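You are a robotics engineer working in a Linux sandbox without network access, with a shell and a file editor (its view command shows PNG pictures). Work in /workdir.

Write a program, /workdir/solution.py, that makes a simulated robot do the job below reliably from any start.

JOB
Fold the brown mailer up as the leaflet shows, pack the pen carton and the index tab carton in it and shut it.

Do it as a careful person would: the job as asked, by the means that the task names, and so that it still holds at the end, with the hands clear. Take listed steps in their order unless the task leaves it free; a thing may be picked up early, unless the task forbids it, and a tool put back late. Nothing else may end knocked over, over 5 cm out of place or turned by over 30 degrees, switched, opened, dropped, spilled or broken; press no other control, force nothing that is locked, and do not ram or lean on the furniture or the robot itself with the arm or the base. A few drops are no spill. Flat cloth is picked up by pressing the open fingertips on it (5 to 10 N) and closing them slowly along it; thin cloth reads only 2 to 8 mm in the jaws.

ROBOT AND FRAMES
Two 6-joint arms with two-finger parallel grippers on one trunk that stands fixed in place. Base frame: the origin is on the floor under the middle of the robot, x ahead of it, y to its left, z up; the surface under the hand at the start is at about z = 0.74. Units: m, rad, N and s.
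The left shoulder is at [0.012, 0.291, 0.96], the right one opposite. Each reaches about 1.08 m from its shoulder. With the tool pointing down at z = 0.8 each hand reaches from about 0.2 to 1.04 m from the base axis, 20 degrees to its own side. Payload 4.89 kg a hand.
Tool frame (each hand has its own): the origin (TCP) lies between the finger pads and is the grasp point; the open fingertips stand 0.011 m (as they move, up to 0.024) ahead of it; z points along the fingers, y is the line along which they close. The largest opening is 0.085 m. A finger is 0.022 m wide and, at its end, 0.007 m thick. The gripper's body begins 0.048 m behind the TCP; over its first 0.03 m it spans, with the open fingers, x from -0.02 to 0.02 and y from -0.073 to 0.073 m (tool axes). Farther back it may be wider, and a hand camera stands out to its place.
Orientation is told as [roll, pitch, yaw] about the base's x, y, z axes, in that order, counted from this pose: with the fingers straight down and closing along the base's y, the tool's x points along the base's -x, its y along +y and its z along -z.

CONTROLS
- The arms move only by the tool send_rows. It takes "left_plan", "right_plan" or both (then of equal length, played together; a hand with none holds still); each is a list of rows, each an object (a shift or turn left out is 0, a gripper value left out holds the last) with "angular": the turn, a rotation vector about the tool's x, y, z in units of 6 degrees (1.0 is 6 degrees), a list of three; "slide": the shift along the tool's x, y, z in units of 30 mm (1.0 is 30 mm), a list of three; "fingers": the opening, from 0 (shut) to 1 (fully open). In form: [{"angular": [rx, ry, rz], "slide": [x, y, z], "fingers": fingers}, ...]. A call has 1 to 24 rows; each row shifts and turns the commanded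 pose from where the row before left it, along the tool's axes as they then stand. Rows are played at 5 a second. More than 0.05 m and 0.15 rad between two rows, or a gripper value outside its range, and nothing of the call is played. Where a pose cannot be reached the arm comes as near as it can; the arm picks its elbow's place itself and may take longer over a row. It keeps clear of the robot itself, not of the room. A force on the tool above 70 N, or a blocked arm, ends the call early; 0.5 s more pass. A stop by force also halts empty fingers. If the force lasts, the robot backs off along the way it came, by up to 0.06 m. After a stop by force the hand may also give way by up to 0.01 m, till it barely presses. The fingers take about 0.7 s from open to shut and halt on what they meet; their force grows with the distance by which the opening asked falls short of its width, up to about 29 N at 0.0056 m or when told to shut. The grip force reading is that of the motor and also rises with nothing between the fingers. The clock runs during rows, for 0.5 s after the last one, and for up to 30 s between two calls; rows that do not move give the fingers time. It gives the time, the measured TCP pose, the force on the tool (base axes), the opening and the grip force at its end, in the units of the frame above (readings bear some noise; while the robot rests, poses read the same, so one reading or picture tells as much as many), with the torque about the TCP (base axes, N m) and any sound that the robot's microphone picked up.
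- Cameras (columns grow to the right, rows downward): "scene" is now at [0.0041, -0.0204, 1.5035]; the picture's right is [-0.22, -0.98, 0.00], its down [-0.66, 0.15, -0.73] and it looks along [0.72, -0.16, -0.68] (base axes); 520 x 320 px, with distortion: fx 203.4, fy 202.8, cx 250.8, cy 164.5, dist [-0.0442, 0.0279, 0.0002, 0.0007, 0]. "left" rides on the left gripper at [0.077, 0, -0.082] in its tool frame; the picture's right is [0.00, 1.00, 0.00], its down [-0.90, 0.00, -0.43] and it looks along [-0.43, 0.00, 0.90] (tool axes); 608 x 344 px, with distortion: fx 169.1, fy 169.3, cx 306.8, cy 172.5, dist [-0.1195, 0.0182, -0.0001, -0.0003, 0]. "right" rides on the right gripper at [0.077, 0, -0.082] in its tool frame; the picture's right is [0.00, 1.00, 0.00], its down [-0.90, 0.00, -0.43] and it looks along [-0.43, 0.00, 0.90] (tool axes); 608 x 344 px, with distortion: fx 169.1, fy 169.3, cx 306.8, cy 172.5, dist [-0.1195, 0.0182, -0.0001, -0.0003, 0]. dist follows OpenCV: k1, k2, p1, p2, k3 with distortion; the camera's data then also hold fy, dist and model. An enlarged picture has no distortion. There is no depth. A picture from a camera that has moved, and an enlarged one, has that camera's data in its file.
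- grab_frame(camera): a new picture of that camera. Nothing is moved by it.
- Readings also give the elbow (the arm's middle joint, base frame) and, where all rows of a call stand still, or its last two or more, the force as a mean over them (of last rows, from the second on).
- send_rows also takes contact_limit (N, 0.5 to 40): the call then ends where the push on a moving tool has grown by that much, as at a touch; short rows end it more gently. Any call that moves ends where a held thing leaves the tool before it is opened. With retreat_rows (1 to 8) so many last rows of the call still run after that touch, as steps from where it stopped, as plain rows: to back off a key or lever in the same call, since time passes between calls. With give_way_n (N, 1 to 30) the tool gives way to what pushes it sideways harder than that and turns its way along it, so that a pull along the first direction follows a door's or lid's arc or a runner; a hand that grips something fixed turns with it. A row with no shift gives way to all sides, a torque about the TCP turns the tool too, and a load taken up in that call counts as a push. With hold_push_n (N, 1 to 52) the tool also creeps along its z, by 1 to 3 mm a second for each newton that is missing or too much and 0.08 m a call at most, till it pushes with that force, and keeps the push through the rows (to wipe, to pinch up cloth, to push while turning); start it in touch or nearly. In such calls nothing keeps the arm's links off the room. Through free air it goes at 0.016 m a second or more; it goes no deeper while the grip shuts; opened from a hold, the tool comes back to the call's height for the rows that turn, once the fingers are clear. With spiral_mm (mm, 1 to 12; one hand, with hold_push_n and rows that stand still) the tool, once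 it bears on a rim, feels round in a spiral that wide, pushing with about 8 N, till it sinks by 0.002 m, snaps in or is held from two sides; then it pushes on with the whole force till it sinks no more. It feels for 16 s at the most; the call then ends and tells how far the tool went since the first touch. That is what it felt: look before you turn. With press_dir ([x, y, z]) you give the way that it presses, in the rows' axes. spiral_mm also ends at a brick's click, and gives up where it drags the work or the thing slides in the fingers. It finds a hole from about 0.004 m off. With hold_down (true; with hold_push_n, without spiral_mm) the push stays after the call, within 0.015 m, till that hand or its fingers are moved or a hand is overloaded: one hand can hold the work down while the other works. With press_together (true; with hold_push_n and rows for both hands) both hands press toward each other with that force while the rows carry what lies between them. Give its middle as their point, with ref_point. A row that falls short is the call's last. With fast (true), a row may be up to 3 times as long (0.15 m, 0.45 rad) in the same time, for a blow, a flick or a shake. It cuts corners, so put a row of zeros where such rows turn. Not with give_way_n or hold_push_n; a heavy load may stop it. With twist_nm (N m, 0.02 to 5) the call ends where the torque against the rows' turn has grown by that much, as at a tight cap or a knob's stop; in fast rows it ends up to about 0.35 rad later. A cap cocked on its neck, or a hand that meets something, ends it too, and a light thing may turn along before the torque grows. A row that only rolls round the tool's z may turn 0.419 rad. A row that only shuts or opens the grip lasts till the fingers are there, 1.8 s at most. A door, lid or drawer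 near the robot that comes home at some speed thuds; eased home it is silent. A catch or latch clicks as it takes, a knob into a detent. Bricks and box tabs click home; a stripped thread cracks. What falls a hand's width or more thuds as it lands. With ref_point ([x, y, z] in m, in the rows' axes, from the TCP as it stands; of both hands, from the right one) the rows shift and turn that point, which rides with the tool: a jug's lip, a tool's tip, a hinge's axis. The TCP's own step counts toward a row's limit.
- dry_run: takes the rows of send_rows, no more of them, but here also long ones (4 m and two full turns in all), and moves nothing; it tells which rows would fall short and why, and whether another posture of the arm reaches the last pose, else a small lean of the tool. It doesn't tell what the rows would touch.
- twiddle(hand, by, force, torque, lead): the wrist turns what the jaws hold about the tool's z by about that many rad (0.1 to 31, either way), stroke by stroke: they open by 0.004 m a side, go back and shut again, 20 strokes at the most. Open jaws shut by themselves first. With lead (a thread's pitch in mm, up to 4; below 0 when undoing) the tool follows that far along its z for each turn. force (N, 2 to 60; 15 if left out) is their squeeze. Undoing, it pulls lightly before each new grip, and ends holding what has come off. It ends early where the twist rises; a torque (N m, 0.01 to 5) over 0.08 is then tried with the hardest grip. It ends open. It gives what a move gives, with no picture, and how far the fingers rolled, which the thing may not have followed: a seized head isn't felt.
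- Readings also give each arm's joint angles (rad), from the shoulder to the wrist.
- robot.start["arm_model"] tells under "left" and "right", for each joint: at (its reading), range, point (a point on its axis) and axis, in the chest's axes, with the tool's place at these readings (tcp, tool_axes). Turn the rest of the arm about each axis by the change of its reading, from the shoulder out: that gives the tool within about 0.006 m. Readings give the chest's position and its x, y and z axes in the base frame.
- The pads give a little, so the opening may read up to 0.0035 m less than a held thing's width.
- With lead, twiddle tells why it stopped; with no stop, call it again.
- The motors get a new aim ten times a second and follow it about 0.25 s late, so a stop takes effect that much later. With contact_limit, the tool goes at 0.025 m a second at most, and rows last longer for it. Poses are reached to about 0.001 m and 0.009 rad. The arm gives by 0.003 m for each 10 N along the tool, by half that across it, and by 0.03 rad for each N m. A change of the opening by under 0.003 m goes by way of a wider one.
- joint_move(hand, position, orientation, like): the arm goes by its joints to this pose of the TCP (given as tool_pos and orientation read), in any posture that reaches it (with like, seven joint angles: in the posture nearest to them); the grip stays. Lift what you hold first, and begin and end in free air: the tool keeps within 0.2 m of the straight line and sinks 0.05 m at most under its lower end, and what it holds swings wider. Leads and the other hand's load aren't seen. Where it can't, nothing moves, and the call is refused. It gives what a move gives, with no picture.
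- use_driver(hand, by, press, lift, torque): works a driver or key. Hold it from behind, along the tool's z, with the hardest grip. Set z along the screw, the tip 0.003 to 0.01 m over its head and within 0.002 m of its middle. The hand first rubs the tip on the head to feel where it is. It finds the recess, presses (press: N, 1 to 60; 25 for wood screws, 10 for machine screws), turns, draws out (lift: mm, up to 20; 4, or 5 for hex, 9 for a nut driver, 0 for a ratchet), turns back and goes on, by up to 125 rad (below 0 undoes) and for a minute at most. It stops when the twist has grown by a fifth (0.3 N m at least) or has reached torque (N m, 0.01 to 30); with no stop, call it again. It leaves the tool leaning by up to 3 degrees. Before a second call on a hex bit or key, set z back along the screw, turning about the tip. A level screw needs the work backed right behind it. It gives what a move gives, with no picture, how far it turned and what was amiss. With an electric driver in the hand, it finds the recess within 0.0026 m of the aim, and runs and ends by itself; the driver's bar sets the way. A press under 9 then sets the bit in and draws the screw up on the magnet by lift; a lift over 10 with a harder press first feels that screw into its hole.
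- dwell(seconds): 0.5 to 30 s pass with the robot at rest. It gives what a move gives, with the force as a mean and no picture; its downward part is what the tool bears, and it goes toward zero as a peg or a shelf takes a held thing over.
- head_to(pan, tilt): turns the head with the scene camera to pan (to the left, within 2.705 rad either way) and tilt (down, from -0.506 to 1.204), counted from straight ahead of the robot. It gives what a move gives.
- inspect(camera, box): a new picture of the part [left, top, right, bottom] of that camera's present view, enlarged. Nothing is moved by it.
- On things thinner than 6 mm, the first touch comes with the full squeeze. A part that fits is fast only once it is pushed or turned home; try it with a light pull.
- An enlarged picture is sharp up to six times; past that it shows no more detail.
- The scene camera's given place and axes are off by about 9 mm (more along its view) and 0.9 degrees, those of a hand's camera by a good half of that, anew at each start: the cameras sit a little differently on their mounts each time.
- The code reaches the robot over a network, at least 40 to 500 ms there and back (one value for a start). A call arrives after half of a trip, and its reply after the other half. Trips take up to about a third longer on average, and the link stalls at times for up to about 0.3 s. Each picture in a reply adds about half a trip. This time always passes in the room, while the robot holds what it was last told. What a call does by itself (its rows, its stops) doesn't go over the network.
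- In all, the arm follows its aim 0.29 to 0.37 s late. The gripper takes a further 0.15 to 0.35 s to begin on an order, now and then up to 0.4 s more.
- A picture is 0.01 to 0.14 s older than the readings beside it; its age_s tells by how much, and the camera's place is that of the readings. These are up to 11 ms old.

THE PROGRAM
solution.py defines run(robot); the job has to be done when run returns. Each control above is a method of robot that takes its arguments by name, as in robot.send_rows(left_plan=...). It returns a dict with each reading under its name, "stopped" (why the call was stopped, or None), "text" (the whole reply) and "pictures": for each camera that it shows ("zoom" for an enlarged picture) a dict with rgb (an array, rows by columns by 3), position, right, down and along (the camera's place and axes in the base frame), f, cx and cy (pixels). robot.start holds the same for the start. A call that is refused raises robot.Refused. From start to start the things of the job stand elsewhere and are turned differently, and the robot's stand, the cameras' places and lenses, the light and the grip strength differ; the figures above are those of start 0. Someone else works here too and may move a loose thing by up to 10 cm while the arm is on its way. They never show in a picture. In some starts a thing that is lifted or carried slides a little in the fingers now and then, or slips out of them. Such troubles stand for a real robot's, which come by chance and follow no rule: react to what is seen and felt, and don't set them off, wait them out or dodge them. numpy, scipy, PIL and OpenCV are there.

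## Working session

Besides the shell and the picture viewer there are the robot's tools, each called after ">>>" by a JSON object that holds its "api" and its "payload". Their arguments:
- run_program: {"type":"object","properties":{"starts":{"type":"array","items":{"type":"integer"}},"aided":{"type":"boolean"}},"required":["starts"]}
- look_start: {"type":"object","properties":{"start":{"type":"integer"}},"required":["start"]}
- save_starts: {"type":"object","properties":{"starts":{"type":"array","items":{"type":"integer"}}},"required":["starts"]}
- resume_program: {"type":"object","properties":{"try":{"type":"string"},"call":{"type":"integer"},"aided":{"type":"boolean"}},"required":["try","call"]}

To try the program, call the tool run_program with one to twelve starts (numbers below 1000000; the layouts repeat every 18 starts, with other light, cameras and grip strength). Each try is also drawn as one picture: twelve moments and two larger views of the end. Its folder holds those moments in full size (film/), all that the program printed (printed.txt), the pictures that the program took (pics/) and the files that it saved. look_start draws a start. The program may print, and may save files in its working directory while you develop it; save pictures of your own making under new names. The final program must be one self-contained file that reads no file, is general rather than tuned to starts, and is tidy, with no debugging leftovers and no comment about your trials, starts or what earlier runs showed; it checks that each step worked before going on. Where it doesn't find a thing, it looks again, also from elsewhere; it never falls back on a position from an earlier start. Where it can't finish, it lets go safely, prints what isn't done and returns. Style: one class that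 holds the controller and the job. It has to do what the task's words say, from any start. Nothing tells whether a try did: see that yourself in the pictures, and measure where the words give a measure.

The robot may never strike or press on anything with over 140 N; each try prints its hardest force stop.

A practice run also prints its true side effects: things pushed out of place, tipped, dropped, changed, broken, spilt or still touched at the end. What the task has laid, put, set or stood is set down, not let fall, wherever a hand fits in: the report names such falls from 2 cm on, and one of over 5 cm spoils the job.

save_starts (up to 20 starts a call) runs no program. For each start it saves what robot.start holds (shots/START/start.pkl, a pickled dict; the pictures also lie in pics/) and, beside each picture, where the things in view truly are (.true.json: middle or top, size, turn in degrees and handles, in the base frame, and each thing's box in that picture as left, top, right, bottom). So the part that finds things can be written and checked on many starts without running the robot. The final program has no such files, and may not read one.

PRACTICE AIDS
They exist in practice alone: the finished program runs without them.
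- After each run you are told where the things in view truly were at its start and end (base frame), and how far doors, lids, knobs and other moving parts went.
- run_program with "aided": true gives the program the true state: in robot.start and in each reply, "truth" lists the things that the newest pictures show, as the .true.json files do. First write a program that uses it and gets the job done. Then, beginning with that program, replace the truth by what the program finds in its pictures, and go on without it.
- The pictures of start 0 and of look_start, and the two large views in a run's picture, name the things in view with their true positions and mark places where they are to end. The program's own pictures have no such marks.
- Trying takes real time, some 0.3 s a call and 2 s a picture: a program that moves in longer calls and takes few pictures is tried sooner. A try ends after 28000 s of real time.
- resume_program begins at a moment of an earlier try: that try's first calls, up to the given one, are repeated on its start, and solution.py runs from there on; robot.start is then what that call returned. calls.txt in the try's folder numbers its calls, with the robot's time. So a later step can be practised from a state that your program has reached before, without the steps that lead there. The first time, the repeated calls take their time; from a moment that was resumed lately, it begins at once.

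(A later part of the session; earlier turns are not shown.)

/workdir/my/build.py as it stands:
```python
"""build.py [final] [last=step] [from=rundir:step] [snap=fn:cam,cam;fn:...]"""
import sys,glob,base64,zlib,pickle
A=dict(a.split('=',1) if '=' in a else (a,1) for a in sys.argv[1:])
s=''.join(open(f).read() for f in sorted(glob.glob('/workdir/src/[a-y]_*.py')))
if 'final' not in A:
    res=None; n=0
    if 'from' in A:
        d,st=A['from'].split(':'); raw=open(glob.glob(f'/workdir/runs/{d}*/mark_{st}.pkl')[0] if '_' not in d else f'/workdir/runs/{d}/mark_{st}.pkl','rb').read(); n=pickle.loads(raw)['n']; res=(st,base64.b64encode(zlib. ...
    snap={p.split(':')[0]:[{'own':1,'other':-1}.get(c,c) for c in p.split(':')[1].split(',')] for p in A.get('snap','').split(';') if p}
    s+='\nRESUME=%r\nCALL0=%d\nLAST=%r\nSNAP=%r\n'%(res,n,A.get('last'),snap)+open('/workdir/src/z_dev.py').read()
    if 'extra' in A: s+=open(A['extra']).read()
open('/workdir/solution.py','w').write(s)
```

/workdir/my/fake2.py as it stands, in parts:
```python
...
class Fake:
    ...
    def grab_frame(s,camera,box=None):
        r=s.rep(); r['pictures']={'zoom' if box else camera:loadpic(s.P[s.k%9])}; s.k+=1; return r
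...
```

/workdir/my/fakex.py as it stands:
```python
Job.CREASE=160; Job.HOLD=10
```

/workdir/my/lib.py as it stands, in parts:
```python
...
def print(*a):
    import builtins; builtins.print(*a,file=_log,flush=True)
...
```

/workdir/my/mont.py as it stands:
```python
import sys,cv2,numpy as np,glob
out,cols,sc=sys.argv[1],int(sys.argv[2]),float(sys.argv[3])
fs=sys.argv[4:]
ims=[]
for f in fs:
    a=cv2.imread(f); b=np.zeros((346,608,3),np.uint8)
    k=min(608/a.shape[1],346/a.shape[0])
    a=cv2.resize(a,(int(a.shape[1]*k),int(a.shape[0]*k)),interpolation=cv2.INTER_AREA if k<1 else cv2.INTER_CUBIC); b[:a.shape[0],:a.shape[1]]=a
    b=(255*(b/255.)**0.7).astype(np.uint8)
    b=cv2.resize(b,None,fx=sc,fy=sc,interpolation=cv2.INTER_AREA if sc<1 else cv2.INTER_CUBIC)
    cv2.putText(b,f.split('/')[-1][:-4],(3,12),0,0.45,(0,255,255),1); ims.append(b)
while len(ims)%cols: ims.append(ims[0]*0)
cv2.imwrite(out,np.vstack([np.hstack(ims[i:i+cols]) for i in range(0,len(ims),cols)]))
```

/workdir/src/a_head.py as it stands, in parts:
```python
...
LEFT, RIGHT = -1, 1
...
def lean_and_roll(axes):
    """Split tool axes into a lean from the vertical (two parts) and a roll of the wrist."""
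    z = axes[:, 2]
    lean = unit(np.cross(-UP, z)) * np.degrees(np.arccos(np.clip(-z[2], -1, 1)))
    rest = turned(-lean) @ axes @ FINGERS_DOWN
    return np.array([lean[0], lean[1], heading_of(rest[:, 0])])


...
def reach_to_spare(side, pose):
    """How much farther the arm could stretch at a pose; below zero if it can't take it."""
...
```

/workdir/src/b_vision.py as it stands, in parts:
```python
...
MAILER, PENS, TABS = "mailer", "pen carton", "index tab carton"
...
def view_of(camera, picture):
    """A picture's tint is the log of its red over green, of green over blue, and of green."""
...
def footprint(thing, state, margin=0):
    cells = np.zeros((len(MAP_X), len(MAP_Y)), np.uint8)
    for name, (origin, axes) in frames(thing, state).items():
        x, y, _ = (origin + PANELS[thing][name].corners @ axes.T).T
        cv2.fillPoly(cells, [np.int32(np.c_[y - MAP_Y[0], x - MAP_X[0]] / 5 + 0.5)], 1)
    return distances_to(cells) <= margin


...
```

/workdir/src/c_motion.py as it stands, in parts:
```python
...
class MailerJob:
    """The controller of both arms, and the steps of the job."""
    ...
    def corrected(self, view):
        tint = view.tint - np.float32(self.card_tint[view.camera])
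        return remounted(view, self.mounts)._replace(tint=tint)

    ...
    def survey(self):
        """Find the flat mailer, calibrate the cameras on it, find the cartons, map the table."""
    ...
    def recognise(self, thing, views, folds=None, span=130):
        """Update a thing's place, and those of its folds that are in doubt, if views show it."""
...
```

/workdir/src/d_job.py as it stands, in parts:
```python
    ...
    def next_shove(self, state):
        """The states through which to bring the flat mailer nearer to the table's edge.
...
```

```bash
cd /workdir; cat runs/058_start38/calls.txt | tail -13 | tr '\n' ';'; echo; tail -26 runs/058_start47/calls.txt | tr '\n' ';'; echo; cat my/fake2.py; python my/mont.py /tmp/m.png 3 0.9 $(ls runs/058_start38/film/*.png | tail -6)
```

```text
14 19.0 s grab_frame;15 19.3 s inspect;16 29.4 s send_rows;17 31.5 s dwell;18 31.8 s grab_frame;19 32.1 s grab_frame;20 32.5 s inspect;21 36.4 s send_rows;22 38.0 s send_rows;23 42.9 s send_rows;24 45.9 s send_rows;25 47.0 s send_rows;26 50.0 s send_rows;
123 193.6 s send_rows;124 196.7 s send_rows;125 197.7 s send_rows;126 198.7 s dwell;127 198.8 s grab_frame;128 198.8 s grab_frame;129 198.9 s inspect;130 203.0 s send_rows;131 204.4 s send_rows;132 208.7 s send_rows;133 211.3 s send_rows;134 214.3 s send_rows;135 215.9 s send_rows;136 217.3 s send_rows;137 218.2 s send_rows;138 220.2 s send_rows;139 221.7 s send_rows;140 222.9 s send_rows;141 223.9 s send_rows;142 224.9 s send_rows;143 230.5 s dwell;144 232.6 s send_rows;145 233.8 s send_rows;146 236.6 s send_rows;147 237.9 s send_rows;148 240.7 s send_rows;
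import sys,os,pickle,glob,json,cv2,numpy as np,traceback
sys.path[:0]=['/workdir','/workdir/my']; os.makedirs('/tmp/fk',exist_ok=True); os.chdir('/tmp/fk')
from fake import chain,dense,gpts,Rot,R0
import solution as S
def loadpic(f):
    c=json.load(open(f[:-4]+'.json')); c['rgb']=cv2.imread(f)[:,:,::-1].copy(); return c
class Fake:
    class Refused(Exception): pass
    def __init__(s,n):
        st=pickle.load(open(f'/workdir/shots/{n}/start.pkl','rb'))
        s.S={h:[np.array(st[h+'_tool_pos']),Rot.from_euler('xyz',st[h+'_orientation']).as_matrix()@R0,st[h+'_gripper_width']] for h in('left','right')}
        d=[d for d in sorted(glob.glob(f'/workdir/runs/*_start{n}')) if d[14:17]>='035' and len(glob.glob(d+'/pics/00[45]_zoom.png')) and len(glob.glob(d+'/pics/*.png'))>=12][0]
        s.t=0; s.start=s.rep(); s.start['pictures']=st['pictures']; s.P=sorted(glob.glob(d+'/pics/*.png'))[3:12]; s.k=0; s.seen=set()
    def rep(s):
        r={'stopped':None,'text':'heard: click, click','time_s':s.t}
        for h,(p,R,g) in s.S.items(): r.update({h+'_tool_pos':p.copy(),h+'_orientation':Rot.from_matrix(R@R0.T).as_euler('xyz'),h+'_force':[0,0,0],h+'_gripper_width':g})
        return r
    def send_rows(s,left_plan=None,right_plan=None,**kw):
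        P={h:v for h,v in(('left',left_plan),('right',right_plan)) if v}; Q={h:[chain(h,*s.S[h][:2])[0]] for h in P}; dm=9; low={h:9 for h in P}; E=(J.edge or 0)/1e3; hit={h:9 for h in P}; M=J.state.get(S.MAILER,{}); rim=S.rims(S.MAILER,M)[0]/1e3 if 'back' in M else np.zeros((1,3))
        for i in range(len(list(P.values())[0])):
            for h in P:
                r=P[h][i]; p,R,g=s.S[h]; sl=np.array(r['slide'])*.03; an=np.radians(6)*np.array(r['angular'])
                if np.linalg.norm(sl)>.05 or np.linalg.norm(an)>.15: print('ROW TOO LONG')
                s.S[h]=[p+R@sl,R@Rot.from_rotvec(an).as_matrix(),r['fingers']*.085]; Q[h].append(chain(h,*s.S[h][:2])[0])
                hit[h]=min(hit[h],np.linalg.norm(np.vstack([np.linspace(a,b,20) for c in [chain(h,*s.S[h][:2])[1]] for a,b in zip(c[:3],c[1:4])])[:,None]-rim,axis=2).min())
                G=s.S[h][0]+gpts(s.S[h][2])@s.S[h][1].T; low[h]=min(low[h],np.maximum(G[:,2]-.74,E-G[:,0]).min())
            A,B=[dense(chain(h,*s.S[h][:2])[1]) for h in('left','right')]; dm=min(dm,np.linalg.norm(A[:,None]-B,axis=2).min()); s.t+=.2
        s.t+=.7
        for h in P:
            q=np.array(Q[h]); w=[]
            if q[1:,6].min()<.02: w.append('slack %.3f row %d/%d'%(q[:,6].min(),q[:,6].argmin(),len(q)-1))
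            if np.sin(q[:,4]).min()<.42: w.append('sing %.2f'%np.sin(q[:,4]).min())
            if abs(q[:,5]).max()>2.95 or abs(np.diff(q[:,5])).max()>2: w.append('q6')
            if q[:,3].max()>4.68: w.append('q4 %.2f'%q[:,3].max())
            if q[:,1].max()>1.9: w.append('q2')
            if q[:,2].max()>2.6: w.append('q3 %.2f'%q[:,2].max())
            if low[h]<.003 and S.where()[:4] not in 'bring drag press carry let_ pick park pack crea brea lowe': w.append('table %.1f'%(low[h]*1e3))
            if dm<float(os.environ.get("DM",.14)): w.append('arms %.3f'%dm)
            if hit[h]<.083: w.append('LID %.0f'%(hit[h]*1e3))
            if w: print('  ',S.where(),h,*w)
        return s.rep()
    def grab_frame(s,camera,box=None):
        r=s.rep(); r['pictures']={'zoom' if box else camera:loadpic(s.P[s.k%9])}; s.k+=1; return r
    inspect=grab_frame
    def dwell(s,seconds): s.t+=seconds; return s.rep()
f=lambda s:'(%.0f,%.0f,%.0f)'%(s['x']-J.edge,s['y'],S.wrap(s['yaw']))
class Job(S.MailerJob):
    def look(s,thing,folds=None,span=130,**k): return True
    def check(s,c,m): pass
    def recognise(s,*a,**k): return True if s.clutter is not None else super().recognise(*a,**k)
    def choose_fold(s,n,f): return s.state[S.MAILER][n]
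    def grip(s,side,gap):
        super().grip(side,gap); w=S.where(); fr=sys._getframe(1).f_locals
        return S.CARTON_SIZE[fr['carton']][not fr['across']] if 'across' in fr else 9 if 'side_wall' in sys._getframe(1).f_code.co_name else 3
    def drag(s,t,p,g): super().drag(t,p,g); s.o.append('drag'+t[0]+f(s.state[t]))
    def park(s,c,g):
        a=f(s.state[c]); r=super().park(c,g); s.o.append('park'+c[0]+a+f(s.state[c])); return r
    def next_shove(s,st):
        r=super().next_shove(st)
        if r[1] and sys._getframe(1).f_code.co_name=='bring_to_edge': s.o.append('push'+f(r[0][-1]))
        return r
if os.path.exists('/workdir/my/fakex.py'): exec(open('/workdir/my/fakex.py').read())
for n in sys.argv[1:]:
    F=Fake(n); J=Job(F); J.o=[]; print('start',n); J.run(); print('  edge',J.edge,J.right_end,'t %.0f'%F.t,*J.o)
```

View /tmp/m.png

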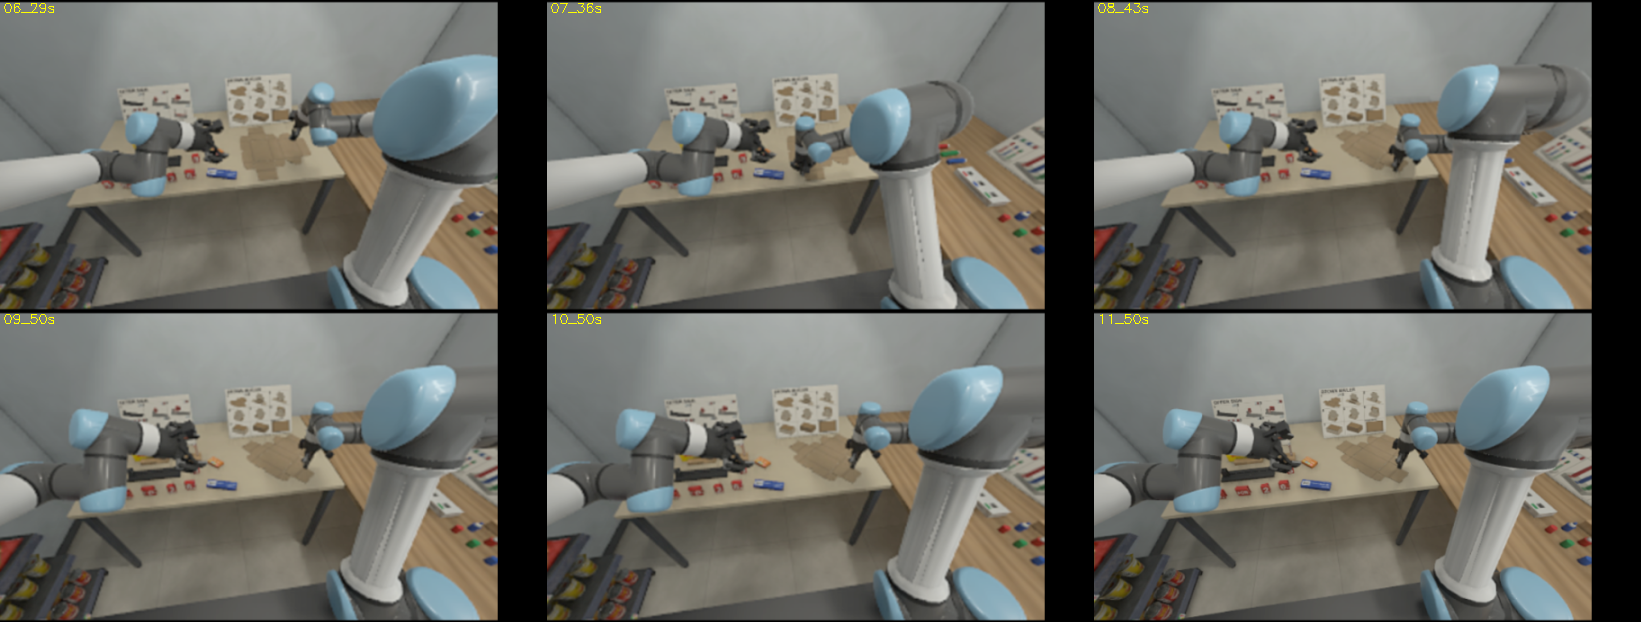

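```bash
cd /workdir && cat > my/replan.py <<'E'
import sys,json,glob; sys.path.insert(0,'/workdir')
from solution import *
from PIL import Image
def load(run):
    d=f'/workdir/runs/{run}/pics/'
    def pic(f):
        p=json.load(open(f[:-3]+'json')); p['rgb']=np.array(Image.open(f).convert('RGB')); c=f.split('_')[-1][:-4]
        return view_of({'zoom':'scene'}.get(c,c),p)
    F=sorted(glob.glob(d+'*.png'))[3:]; V=lambda k:[pic(f) for f in F[3*k:3*k+3]]
    j=MailerJob.__new__(MailerJob); j.state={}; j.look_round=lambda s:(V(k) for k in range(3)); j.survey()
    return j,lambda k:[j.corrected(v) for v in V(k)]
if __name__=='__main__':
    np.set_printoptions(precision=1,suppress=True)
    j,V=load(sys.argv[1]); j.recognise(MAILER,V(3)); print(j.edge,j.right_end,np.array(list(j.state[MAILER].values())))
    st,fi=j.next_shove(j.state[MAILER])
    for s,f in zip(st,fi[1:]): print(np.array(list(s.values())),f.tcp,lean_and_roll(f.axes),round(reach_to_spare(RIGHT,f)))
    im=np.dstack([j.clutter*200,footprint(MAILER,st[-1])*200,footprint(MAILER,dict(x=828,y=-294,yaw=-140))*200]).astype(np.uint8)[::-1,::-1]
    cv2.imwrite('/tmp/map.png',cv2.resize(im,None,fx=2,fy=2,interpolation=0))
E
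python my/replan.py 058_start38; cat > solution.py <<'E'
def run(robot):
    r=robot.start
    print(r['stopped'], *[(k,r[k]) for k in r if k.startswith('right')])
    robot.grab_frame(camera='right'); robot.grab_frame(camera='left'); robot.inspect(camera='scene',box=[220,90,380,190])
E
```

```text
588.5 -600 [ 827.5 -207.8 -181.4]
[ 827.5 -207.8 -181.4] [ 639.  -146.9  763.8] [ 0.  -0.  -1.4] 289
[ 821.4 -218.8 -173.9] [ 626.6 -183.1  763.8] [ 0.  -0.   6.1] 316
[ 816.8 -230.5 -166.4] [ 619.  -220.5  763.8] [ 0.  -0.  13.6] 337
[ 813.8 -242.8 -158.9] [ 616.3 -258.6  763.8] [ 0.  -0.  21.1] 351
[ 812.4 -255.3 -151.4] [ 618.6 -296.8  763.8] [ 0.  -0.  28.6] 359
[ 812.6 -267.8 -143.9] [ 625.9 -334.3  763.8] [ 0.  -0.  36.1] 358
[ 814.5 -280.3 -136.4] [ 638.1 -370.6  763.8] [ 0.  -0.  43.6] 350
[ 817.9 -292.4 -128.9] [ 654.9 -404.9  763.8] [ 0.  -0.  51.1] 335
[ 823.  -303.9 -121.4] [ 676.  -436.8  763.8] [ 0.  -0.  58.6] 313
```

>>> {"api": "resume_program", "payload": {"try": "058_start38", "call": 23}}

```text
start 38: the program ran to its end; ended at 44 s after 3 calls; force stops 1, the hardest at 70 N; side effects: none; picture: runs/059_start38/film.png
truly, at the start (base frame, m): brown mailer middle [0.828, -0.207, 0.741], turned 178.0 degrees; pen carton middle [0.671, 0.025, 0.749], turned 74.0 degrees; brown mailer inside top [0.828, -0.211, 0.743], turned 178.0 degrees; index tab carton middle [0.845, 0.051, 0.749], turned -134.0 degrees; figure six block middle [0.68, 0.182, 0.765], turned -93.0 degrees; figure two block middle [0.67, 0.272, 0.765], turned -84.0 degrees; brown mailer right lid wing middle [0.719, -0.372, 0.741], turned to 0.0 degrees (shut 90.0, open 0.0); figure three block middle [0.79, 0.157, 0.765], turned -85.0 degrees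; brown mailer right back ear middle [0.712, -0.287, 0.741], turned to 0.0 degrees (shut 90.0, open 0.0); brown mailer right inner wall middle [0.637, -0.202, 0.741], turned to 0.0 degrees (shut 90.0, open 0.0); brown mailer right wall top middle [0.67, -0.203, 0.741], turned to 0.0 degrees (shut 90.0, open 0.0); brown mailer right outer wall middle [0.704, -0.204, 0.741], turned to -0.0 degrees (shut 90.0, open 0.0); brown mailer lid middle [0.823, -0.375, 0.741], turned to -0.0 degrees (shut 90.0, open 0.0); grooved post middle [0.9, 0.149, 0.798], turned -180.0 degrees; brown mailer tuck flap middle [0.821, -0.454, 0.741], turned to -0.0 degrees (shut 90.0, open 0.0); word block middle [0.67, 0.382, 0.765], turned -92.0 degrees
truly, at the end (base frame, m): brown mailer middle [0.828, -0.294, 0.742], turned -140.0 degrees; pen carton middle [0.671, 0.025, 0.749], turned 74.0 degrees; brown mailer inside top [0.831, -0.297, 0.743], turned -140.0 degrees; index tab carton middle [0.845, 0.051, 0.749], turned -134.0 degrees; brown mailer right inner wall middle [0.682, -0.416, 0.742], turned to 0.0 degrees (shut 90.0, open 0.0); brown mailer right wall top middle [0.707, -0.395, 0.742], turned to -0.0 degrees (shut 90.0, open 0.0); brown mailer right front ear middle [0.688, -0.303, 0.742], turned to 0.0 degrees (shut 90.0, open 0.0); brown mailer right outer wall middle [0.733, -0.373, 0.742], turned to -0.0 degrees (shut 90.0, open 0.0); brown mailer right back ear middle [0.795, -0.43, 0.742], turned to 0.0 degrees (shut 90.0, open 0.0); brown mailer front wall middle [0.774, -0.229, 0.742], turned to 0.1 degrees (shut 90.0, open 0.0); brown mailer right lid wing middle [0.856, -0.489, 0.742], turned to 0.0 degrees (shut 90.0, open 0.0); brown mailer back wall middle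 [0.883, -0.359, 0.742], turned to -0.0 degrees (shut 90.0, open 0.0); brown mailer lid middle [0.936, -0.422, 0.742], turned to 0.0 degrees (shut 90.0, open 0.0); brown mailer left front ear middle [0.862, -0.157, 0.742], turned to 0.0 degrees (shut 90.0, open 0.0); brown mailer left outer wall middle [0.923, -0.214, 0.742], turned to 0.0 degrees (shut 90.0, open 0.0); brown mailer left back ear middle [0.969, -0.284, 0.742], turned to 0.0 degrees (shut 90.0, open 0.0)
truly, parts that move: brown mailer right lid wing turns from 90 (shut) to 0 (open) degrees: 0 at the start, 0 to 0 on the way, 0 at the end; brown mailer right back ear turns from 90 (shut) to 0 (open) degrees: 0 at the start, 0 to 0 on the way, 0 at the end; brown mailer right inner wall turns from 90 (shut) to 0 (open) degrees: 0 at the start, 0 to 0 on the way, 0 at the end; brown mailer right wall top turns from 90 (shut) to 0 (open) degrees: 0 at the start, 0 to 0 on the way, -0 at the end; brown mailer right outer wall turns from 90 (shut) to 0 (open) degrees: -0 at the start, -0 to -0 on the way, -0 at the end; brown mailer lid turns from 90 (shut) to 0 (open) degrees: -0 at the start, -0 to -0 on the way, 0 at the end; brown mailer tuck flap turns from 90 (shut) to 0 (open) degrees: -0 at the start, -0 to -0 on the way, -0 at the end; brown mailer back wall turns from 90 (shut) to 0 (open) degrees: -0 at the start, -0 to -0 on the way, -0 at the end
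stopped in row 21 (right hand): the force on the tool passed its limit at 70 N (the readings are from after the stop); the commanded pose is now the measured one ('right_tool_pos', [0.6398, -0.3789, 0.7637]) ('right_orientation', [0.009, 0.0, 0.787]) ('right_force', [0.8, -0.1, 0.5]) ('right_wrist_torque', [-0.03, -0.02, -0.01]) ('right_gripper_width', 0.0001) ('right_grasp_force', 18.6) ('right_joint angles', [-0.164, 0.569, 0.0, 1.922, 2.484, 1.566, -0.951]) ('right_elbow', [0.2858, -0.4506, 1.3161]) ("right joints allow a turn about the tool's z of", [4.014, -2.094])
```

```bash
cd /workdir && python my/build.py final; python my/mont.py /tmp/m.png 2 1 $(ls runs/059_start38/pics/*.png | tail -3) /tmp/map.png
```

```text
(no output)
```

View /tmp/m.png

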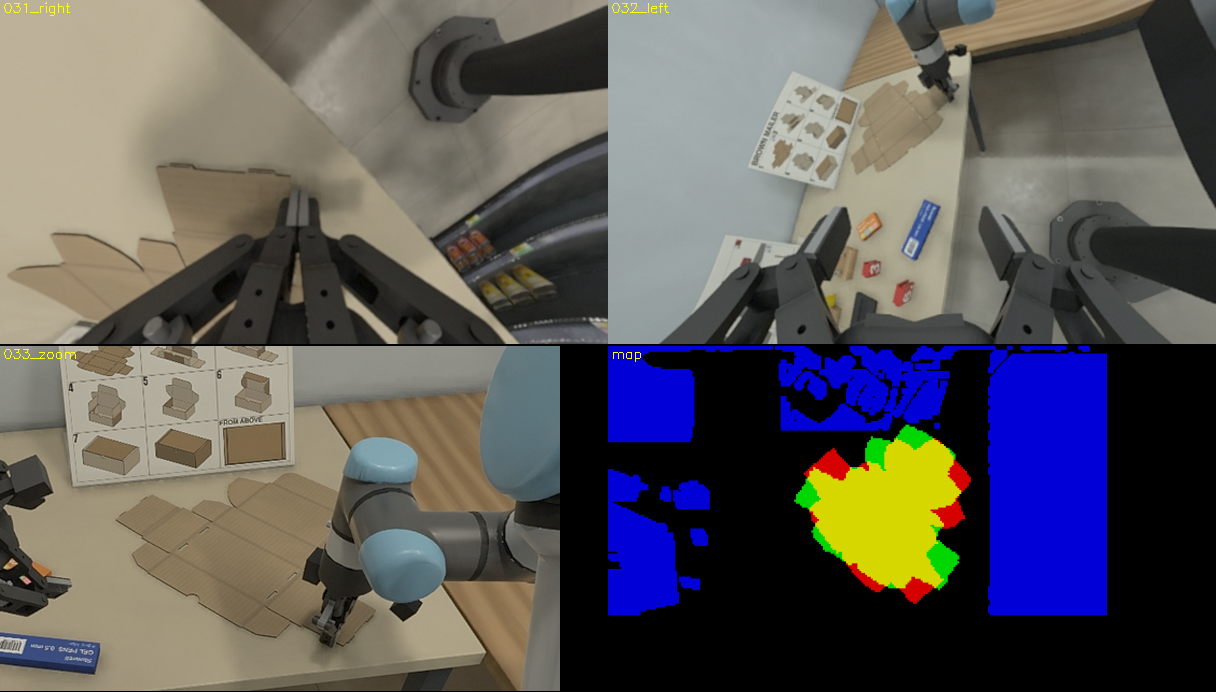

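```bash
cd /workdir && python - <<'E'
import glob,re
for f in sorted(glob.glob('runs/04[0-9]_*/log.txt')):
    o=[];prev=None
    for l in open(f):
        if 'press_side_wall_home' in l or ('click' in l):
            n=int(re.match(r'\[(\d+)',l).group(1))
            if prev and n-prev>3: o.append('|')
            prev=n
            F=max(map(int,re.findall(r' F(\d+)',l))); o.append(('' if 'press_side' in l else l.split()[2][:9]+':')+str(F)+'*'*l.count('click'))
    if o: print(f[5:16],' '.join(o))
E
grep -h -o "heard.*" runs/04*/log.txt | sed 's/[0-9.]\+/N/g' | sort | uniq -c | sort -rn | head
```

```text
     32 heard: click, click 
      3 heard: click, click stopped in row N (right hand): the held thing left the tool; the commanded pose is now the measured one stopped in row N (right hand): the held thing left the tool; the comma
      3 heard: click, click stopped in row N (left hand): the held thing left the tool; the commanded pose is now the measured one stopped in row N (left hand): the held thing left the tool; the comman
      1 heard: thud, thud, thud, thud hardest press of base, trunk or arm so far: N N 
      1 heard: thud Traceback (most recent call last):
  File "<stdin>", line 6, in <module>
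AttributeError: 'NoneType' object has no attribute 'group'
```

```bash
cd /workdir && ls && wc -l src/*.py && cat src/a_head.py && cat src/c_motion.py
```

```text
log.txt
my
pics
runs
shots
solution.py
solution_044.py
solution_050.py
solution_058.py
src
src_bak40
src_bak42
src_bak43
src_bak49
src_bak50
src_bak58
start0
  157 src/a_head.py
  340 src/b_vision.py
  270 src/c_motion.py
  740 src/d_job.py
  107 src/z_dev.py
 1614 total
"""Fold the brown mailer, pack the pen carton and the index tab carton in it, and shut it.

Lengths are in mm and angles in degrees; they are converted where the robot is called.
The mailer's own frame lies under the middle of its base: X runs along the front wall to
the right, Y toward the lid and Z up. A `side` is +1 for the right and -1 for the left, and
names a half of the mailer as well as the hand that works on it.
"""
import re
from collections import namedtuple
from contextlib import suppress
from itertools import groupby, product

import cv2
import numpy as np
from scipy.spatial.transform import Rotation

LEFT, RIGHT = -1, 1
NAME = {LEFT: "left", RIGHT: "right"}
UP = np.array([0.0, 0.0, 1.0])
FRONT = np.array([0.0, -1.0, 0.0])
TABLE = 740.0
ATTEMPTS = 4


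# ---------------------------------------------------------------------------- geometry

def sin(angle):
    return np.sin(np.radians(angle))


def cos(angle):
    return np.cos(np.radians(angle))


def wrap(angle, period=360):
    return (angle + period / 2) % period - period / 2


def unit(v):
    v = np.asarray(v, float)
    return v / np.maximum(np.linalg.norm(v, axis=-1, keepdims=True), 1e-9)


def heading_of(v):
    return np.degrees(np.arctan2(v[1], v[0]))


def grid(xs, ys):
    return np.stack(np.meshgrid(xs, ys, [0.0], indexing="ij"), -1)[:, :, 0]


def turned(rotvec):
    return Rotation.from_rotvec(np.asarray(rotvec, float), degrees=True).as_matrix()


def angle_between(a, b):
    return np.degrees(Rotation.from_matrix(a.T @ b).magnitude())


# ---------------------------------------------------------------------------- the robot

Pose = namedtuple("Pose", "tcp axes gap step", defaults=(45,))
FINGERS_DOWN = np.diag([-1.0, 1.0, -1.0])
FULL_GAP = 85
MOST_ROWS = 24
PAD_WIDTH, PAD_DEPTH = 22, 6.5
HAND_CAMERA = np.array([77.0, 0.0, -82.0])


def tool_axes(along, camera):
    """Tool axes with the fingers along one direction and the camera toward another."""
    z = unit(along)
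    x = unit(camera - z * np.dot(camera, z))
    return np.column_stack([x, np.cross(z, x), z])


def lean_and_roll(axes):
    """Split tool axes into a lean from the vertical (two parts) and a roll of the wrist."""
    z = axes[:, 2]
    lean = unit(np.cross(-UP, z)) * np.degrees(np.arccos(np.clip(-z[2], -1, 1)))
    rest = turned(-lean) @ axes @ FINGERS_DOWN
    return np.array([lean[0], lean[1], heading_of(rest[:, 0])])


def leaned_and_rolled(parts):
    return turned([parts[0], parts[1], 0]) @ turned(UP * parts[2]) @ FINGERS_DOWN


def leaning(heading, lean, roll):
    """Tool axes with the fingers leaning from straight down toward a heading."""
    return leaned_and_rolled([lean * sin(heading), -lean * cos(heading), roll])


def tips_ahead(gap):
    return np.sqrt(57.5 ** 2 - (gap / 2 - 5.7) ** 2) - 33.4


def tips_at(point, axes, gap=0, edge=0, pad=0, back=0):
    """The pose that has the middle between the fingertips `back` short of a point.

    With `edge` or `pad` at +1 or -1 it is instead their edge at that end of the tool's x,
    or the face of the pad at that end of its y.
    """
    offset = [edge * PAD_WIDTH / 2, pad * gap / 2, tips_ahead(gap) + back]
    return Pose(point - axes @ offset, axes, gap)


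def shifted(pose, by):
    return pose._replace(tcp=pose.tcp + by, step=45)


def slowly(step, *poses):
    """The same poses, to be reached in rows no longer than `step`."""
    return [pose._replace(step=step) for pose in poses]


def viewing(target, distance, heading, lean, roll):
    """A pose that leans toward a heading and has a target in its camera's clear view."""
    axes = leaning(heading, lean, roll)
    sight = np.array([-sin(10), 0, cos(10)])
    return Pose(target - axes @ (HAND_CAMERA + distance * sight), axes, FULL_GAP)


def shoulder(side):
    return np.array([60.0, -420.0 * side, 960.0])


def reach_to_spare(side, pose):
    """How much farther the arm could stretch at a pose; below zero if it can't take it."""
    mirror = np.diag([1.0, side, 1.0])
    x, y, z = (mirror @ pose.axes @ mirror).T
    wrist = mirror @ (pose.tcp - shoulder(side)) - 242 * z
    pan = np.arctan2(wrist[1], wrist[0]) - np.arcsin(min(1, 134 / np.hypot(*wrist[:2])))
    across = np.array([-np.sin(pan), np.cos(pan), 0])
    link = unit(np.cross(z, across))
    if abs(z @ across) > 0.92 or abs(np.arctan2(y @ link, -x @ link)) > 2.9:
        return -100.0
    return 817 - np.linalg.norm(wrist - 100 * link - 134 * across)


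# The part of the table that both arms reach well, and poses from which to look over it.
WORK_AREA = np.array([820.0, -300.0, TABLE])
HANDY_REACH = 850
OUTLOOKS = [{RIGHT: viewing(WORK_AREA - [0, 40, 0], *right),
             LEFT: viewing(WORK_AREA + [0, 60, 0], *left)}
            for right, left in [((430, 0, 0, 0), (560, -60, 38, -60)),
                                ((340, 90, 32, -90), (430, -40, 35, 50)),
                                ((340, 0, 30, 60), (520, -70, 50, 100))]]
ASIDE = viewing(WORK_AREA - [60, 0, 0], 600, -55, 52, 90)

# Where the mailer lies for each step: how far in from the table's front edge, how far at
# least from its right end, how far at most from the left shoulder, and its yaw.
STATIONS = {"pinching": (22, 285, 980, -97), RIGHT: (30, 285, 966, -106),
            LEFT: (30, 285, 966, -72), "packing": (75, 145, 1300, -90),
            "closing": (55, 260, 885, -90)}


# ---------------------------------------------------------------------------- the job

class MailerJob:
    """The controller of both arms, and the steps of the job."""

    def __init__(self, robot):
        self.robot = robot
        self.reply = robot.start
        self.aim = {side: self.measured(side) for side in NAME}
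        self.working = RIGHT
        self.clicks = 0
        self.overview = view_of("scene", robot.start["pictures"]["scene"])
        self.card_tint = dict.fromkeys(MOUNT_DOUBT, 0)
        self.mounts = {}
        self.last_views = []
        self.state = {}
        self.edge = self.right_end = None
        self.clutter = None

    # ------------------------------------------------------------------------ moving

    def measured(self, side):
        name = NAME[side]
        axes = Rotation.from_euler("xyz", self.reply[name + "_orientation"]).as_matrix()
        return Pose(1000 * np.array(self.reply[name + "_tool_pos"]), axes @ FINGERS_DOWN,
                    1000 * self.reply[name + "_gripper_width"])

    def force(self, side):
        return np.linalg.norm(self.reply[NAME[side] + "_force"])

    def rebase(self, side):
        """Count further steps from where the hand really is."""
        self.aim[side] = self.measured(side)._replace(gap=self.aim[side].gap)

    def rows_along(self, side, waypoints):
        rows, here = [], self.aim[side]
        for goal in waypoints:
            first, last = lean_and_roll(here.axes), lean_and_roll(goal.axes)
            way = [leaned_and_rolled(parts) for parts in np.linspace(first, last, 9)]
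            turn = 8 * max(map(angle_between, way, way[1:]))
            count = int(max(np.linalg.norm(goal.tcp - here.tcp) / goal.step, turn / 8.2)) + 1
            rows += [Pose(here.tcp + share * (goal.tcp - here.tcp),
                          leaned_and_rolled(first + share * (last - first)), goal.gap)
                     for share in np.arange(1, count + 1) / count]
            here = goal
        return rows

    def send(self, rows, **limit):
        plans = {}
        for side, poses in rows.items():
            plan = plans[NAME[side] + "_plan"] = []
            for pose in poses:
                last = self.aim[side]
                turn = Rotation.from_matrix(last.axes.T @ pose.axes).as_rotvec(degrees=True)
                plan.append({"slide": (last.axes.T @ (pose.tcp - last.tcp) / 30).round(6).tolist(),
                             "angular": (turn / 6).round(6).tolist(),
                             "fingers": float(np.clip(pose.gap / FULL_GAP, 0, 1))})
                self.aim[side], self.working = pose, side
        self.note(self.robot.send_rows(**plans, **limit))

    def note(self, reply):
        self.reply = reply
        for line in reply["text"].splitlines():
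            if line.startswith("heard"):
                self.clicks += line.count("click")

    def move_both(self, ways, wary=False, **limit):
        """Lead the hands through their waypoints.

        A wary move ends at any stop, as at a touch or a lost load, and returns False.
        Others go on after a stop that only says that a flap has sprung out of the jaws.
        """
        stops = 0
        while ways:
            rows = {side: self.rows_along(side, way) for side, way in ways.items()}
            count = max(map(len, rows.values()))
            rows = {side: way + way[-1:] * (count - len(way)) for side, way in rows.items()}
            done = min(count, MOST_ROWS)
            self.send({side: way[:done] for side, way in rows.items()}, **limit)
            stop = self.reply["stopped"]
            if stop:
                # A stop relaxes both arms, so a hand that holds something down presses anew.
                for side in NAME:
                    rows.setdefault(side, [self.aim[side]] * count)
                    self.rebase(side)
                if wary:
                    return False
                stops += 1
                self.check("left the tool" in stop and stops < 5, stop)
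                row = re.search(r"row (\d+)", stop)
                done = max(int(row.group(1)) - 2, 0) if row else done - 1
            for side in rows:
                short = np.linalg.norm(self.measured(side).tcp - self.aim[side].tcp)
                if self.force(side) < 2.5 or short > 8 + 0.8 * self.force(side):
                    self.rebase(side)
                    self.check(short < 50, f"the {NAME[side]} arm doesn't reach")
            ways = {side: way[done:] for side, way in rows.items() if done < count}
        return True

    def move(self, side, *waypoints, **how):
        """Each change of pace begins a new call, which takes up the arm's error so far."""
        return all(self.move_both({side: list(stretch)}, **how)
                   for _, stretch in groupby(waypoints, lambda pose: pose.step))

    def grip(self, side, gap):
        """Open or shut the jaws; returns the gap that they reach."""
        self.move(side, self.aim[side]._replace(gap=gap))
        return self.measured(side).gap

    def drawn_back(self, side, distance):
        return shifted(self.aim[side], -distance * self.aim[side].axes[:, 2])

    def over(self, side, pose, height):
        """Waypoints to a pose that cross the table with the TCP at a height, or higher."""
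        ends = [self.aim[side], pose]
        return [shifted(end, UP * max(0, TABLE + height - end.tcp[2])) for end in ends] + [pose]

    def wait(self, seconds):
        self.note(self.robot.dwell(seconds=seconds))

    def check(self, condition, otherwise):
        if not condition:
            raise RuntimeError(otherwise)

    def insist(self, otherwise, attempt, *arguments):
        """Make an attempt till it tells that it has worked, or give up."""
        self.check(any(attempt(*arguments) for _ in range(ATTEMPTS)), otherwise)

    def give_up(self):
        """Let go with the working hand first, so that folds spring back on a held mailer."""
        for side in (self.working, -self.working):
            with suppress(RuntimeError, self.robot.Refused):
                self.rebase(side)
                here = self.measured(side)
                if here.gap > self.aim[side].gap + 35:
                    down = shifted(self.aim[side], (TABLE - here.tcp[2]) * UP)
                    self.move(side, *slowly(10, down), wary=True, contact_limit=5)
                if here.gap > 1.5:
                    self.grip(side, min(here.gap + 20, FULL_GAP))
                self.move(side, *slowly(10, self.drawn_back(side, 100)), wary=True)

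    # ------------------------------------------------------------------------ looking

    def views(self, middle, radius):
        """Pictures from both hands, and from the head an enlarged one round a point."""
        self.wait(0.5)
        half = radius * self.overview.focal / np.linalg.norm(middle - self.overview.place)
        half[1] *= 0.62
        size = np.array(self.overview.tint.shape[1::-1])
        centre = np.clip(project(self.overview, middle), half, size - half)
        box = [int(value) for value in (*(centre - half), *(centre + half))]
        pictures = {name: self.robot.grab_frame(camera=name)["pictures"][name]
                    for name in NAME.values()}
        pictures["scene"] = self.robot.inspect(camera="scene", box=box)["pictures"]["zoom"]
        self.last_views = [self.corrected(view_of(*item)) for item in pictures.items()]
        return self.last_views

    def corrected(self, view):
        tint = view.tint - np.float32(self.card_tint[view.camera])
        return remounted(view, self.mounts)._replace(tint=tint)

    def look_round(self, sides):
        """Views of the work area, from one outlook of the hands after another."""
        for outlook in OUTLOOKS:
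            poses = {side: outlook[side]._replace(gap=self.aim[side].gap) for side in sides}
            self.move_both({side: self.over(side, pose, 260) for side, pose in poses.items()})
            yield self.views(WORK_AREA, 520)

    def survey(self):
        """Find the flat mailer, calibrate the cameras on it, find the cartons, map the table."""
        for _ in range(ATTEMPTS):
            self.card_tint, self.mounts = dict.fromkeys(MOUNT_DOUBT, 0), {}
            views = sum(self.look_round(NAME), [])
            if self.calibrate(views):
                break
        else:
            raise RuntimeError("the flat mailer isn't to be seen")
        views = [self.corrected(view) for view in views]
        for carton in CARTON_SIZE:
            self.state[carton] = ANYWHERE
            if not self.recognise(carton, views[:3], span=400):
                self.search(carton)
        self.map_table(views)

    def map_table(self, views):
        """Find the table's front edge, its right end, and what stands on it or beside it."""
        self.edge = np.median([front_edge(view) for view in views if view.camera == "right"])
        bare = np.sum([bare_table(view) for view in views], axis=0) >= 2
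        bare[MAP_X < self.edge + 10] = True
        covered = np.any([footprint(*item, 25) for item in self.state.items()], axis=0)
        other = np.uint8(~bare & ~covered)
        self.clutter = cv2.morphologyEx(other, cv2.MORPH_OPEN, np.ones((3, 3))) > 0
        strip = abs(MAP_X - self.edge - 230) < 200
        in_sight = np.sum(~covered[strip], axis=0)
        beyond = self.clutter[strip].sum(axis=0) > np.maximum(6, in_sight / 2)
        self.right_end = MAP_Y[beyond & (MAP_Y < self.state[MAILER]["y"])].max(initial=MAP_Y[0])
        self.clutter[np.ix_(strip, MAP_Y <= self.right_end)] = True

    def calibrate(self, views):
        above = next(view for view in views if view.camera == "right")
        tints = tint_at(above, WORK_AREA + grid(np.arange(-120, 240, 10), np.arange(-210, 440, 10)))
        table = np.median(tints[tints[:, 0] < np.median(tints[:, 0])], axis=0)
        above = above._replace(tint=above.tint - np.float32(table + CARD_OVER_TABLE))
        state = scan(MAILER, ANYWHERE, [above], 330, np.arange(-180, 180, 8))
        state = fit(MAILER, state, [above], PLACE_DOUBT).state
        origin, axes = frames(MAILER, state)["base"]
        card = origin + grid(np.arange(-60, 61, 10), np.arange(-80, 240, 10)) @ axes.T
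        doubt = dict(PLACE_DOUBT)
        for camera, errors in MOUNT_DOUBT.items():
            tints = [tint_at(view, card) for view in views if view.camera == camera]
            self.card_tint[camera] = np.median(np.vstack(tints), axis=0)
            doubt |= {(camera, i): error for i, error in enumerate(errors)}
        result = fit(MAILER, state, [self.corrected(view) for view in views], doubt)
        self.mounts = dict(result.state)
        self.state[MAILER] = {name: self.mounts.pop(name) for name in PLACE_DOUBT}
        return len(result.matched) > 0.5 * len(result.expected)

    def recognise(self, thing, views, folds=None, span=130):
        """Update a thing's place, and those of its folds that are in doubt, if views show it."""
        guess, doubt = self.state[thing], PLACE_DOUBT | (folds or {})
        others = [guess | {name: guess[name] + way * off}
                  for name, off in (folds or {}).items() for way in (-1.2, 1.2) if off >= 10]
        best = max((fit(thing, state, views, doubt) for state in [guess, *others]),
                   key=lambda result: len(result.matched))
        if span and len(best.matched) < 0.7 * len(best.expected):
            turns = np.arange(-48, 49, 8) if thing == MAILER else np.arange(-90, 90, 15)
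            other = fit(thing, scan(thing, guess, views, span, turns), views, doubt)
            if len(other.matched) > 1.1 * len(best.matched):
                best = other
        seen = len(best.matched) >= max(15, 0.3 * len(best.expected))
        if seen:
            self.state[thing] = best.state
        return seen

    def look(self, thing, folds=None, span=130):
        views = self.views(self.middle(thing) + 50 * UP, 380 if thing == MAILER else 240)
        return self.recognise(thing, views, folds, span)

    def track(self, folds=None):
        """Refine the state of the mailer while a hand holds it in its place."""
        return self.look(MAILER, LID_DOUBT | (folds or {}), span=0)

    def confirm(self, *rivals):
        """Whether the mailer's folds stand; they give way to rivals that suit the views better."""
        def gain(folds):
            total = 0
            for view in self.last_views:
                change = silhouette(MAILER, state | folds, view) - silhouette(MAILER, state, view)
                total += np.sum(likeness(MAILER, view) * change - 0.15 * abs(change))
            return total

        state = self.state[MAILER]
        best = max({}, *rivals, key=gain)
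        state |= best
        return not best

    def search(self, thing, folds=None):
        found = any(self.recognise(thing, views, folds, 400) for views in self.look_round([RIGHT]))
        self.check(found, f"the {thing} isn't to be seen")

    def locate(self, thing, folds=None):
        """Look for a thing that no hand holds; returns how far from its last place it is."""
        before = self.middle(thing)
        if not self.look(thing, folds):
            self.search(thing, folds)
        return np.linalg.norm(self.middle(thing) - before)

    def middle(self, thing):
        return frames(thing, self.state[thing])["base"][0]
```

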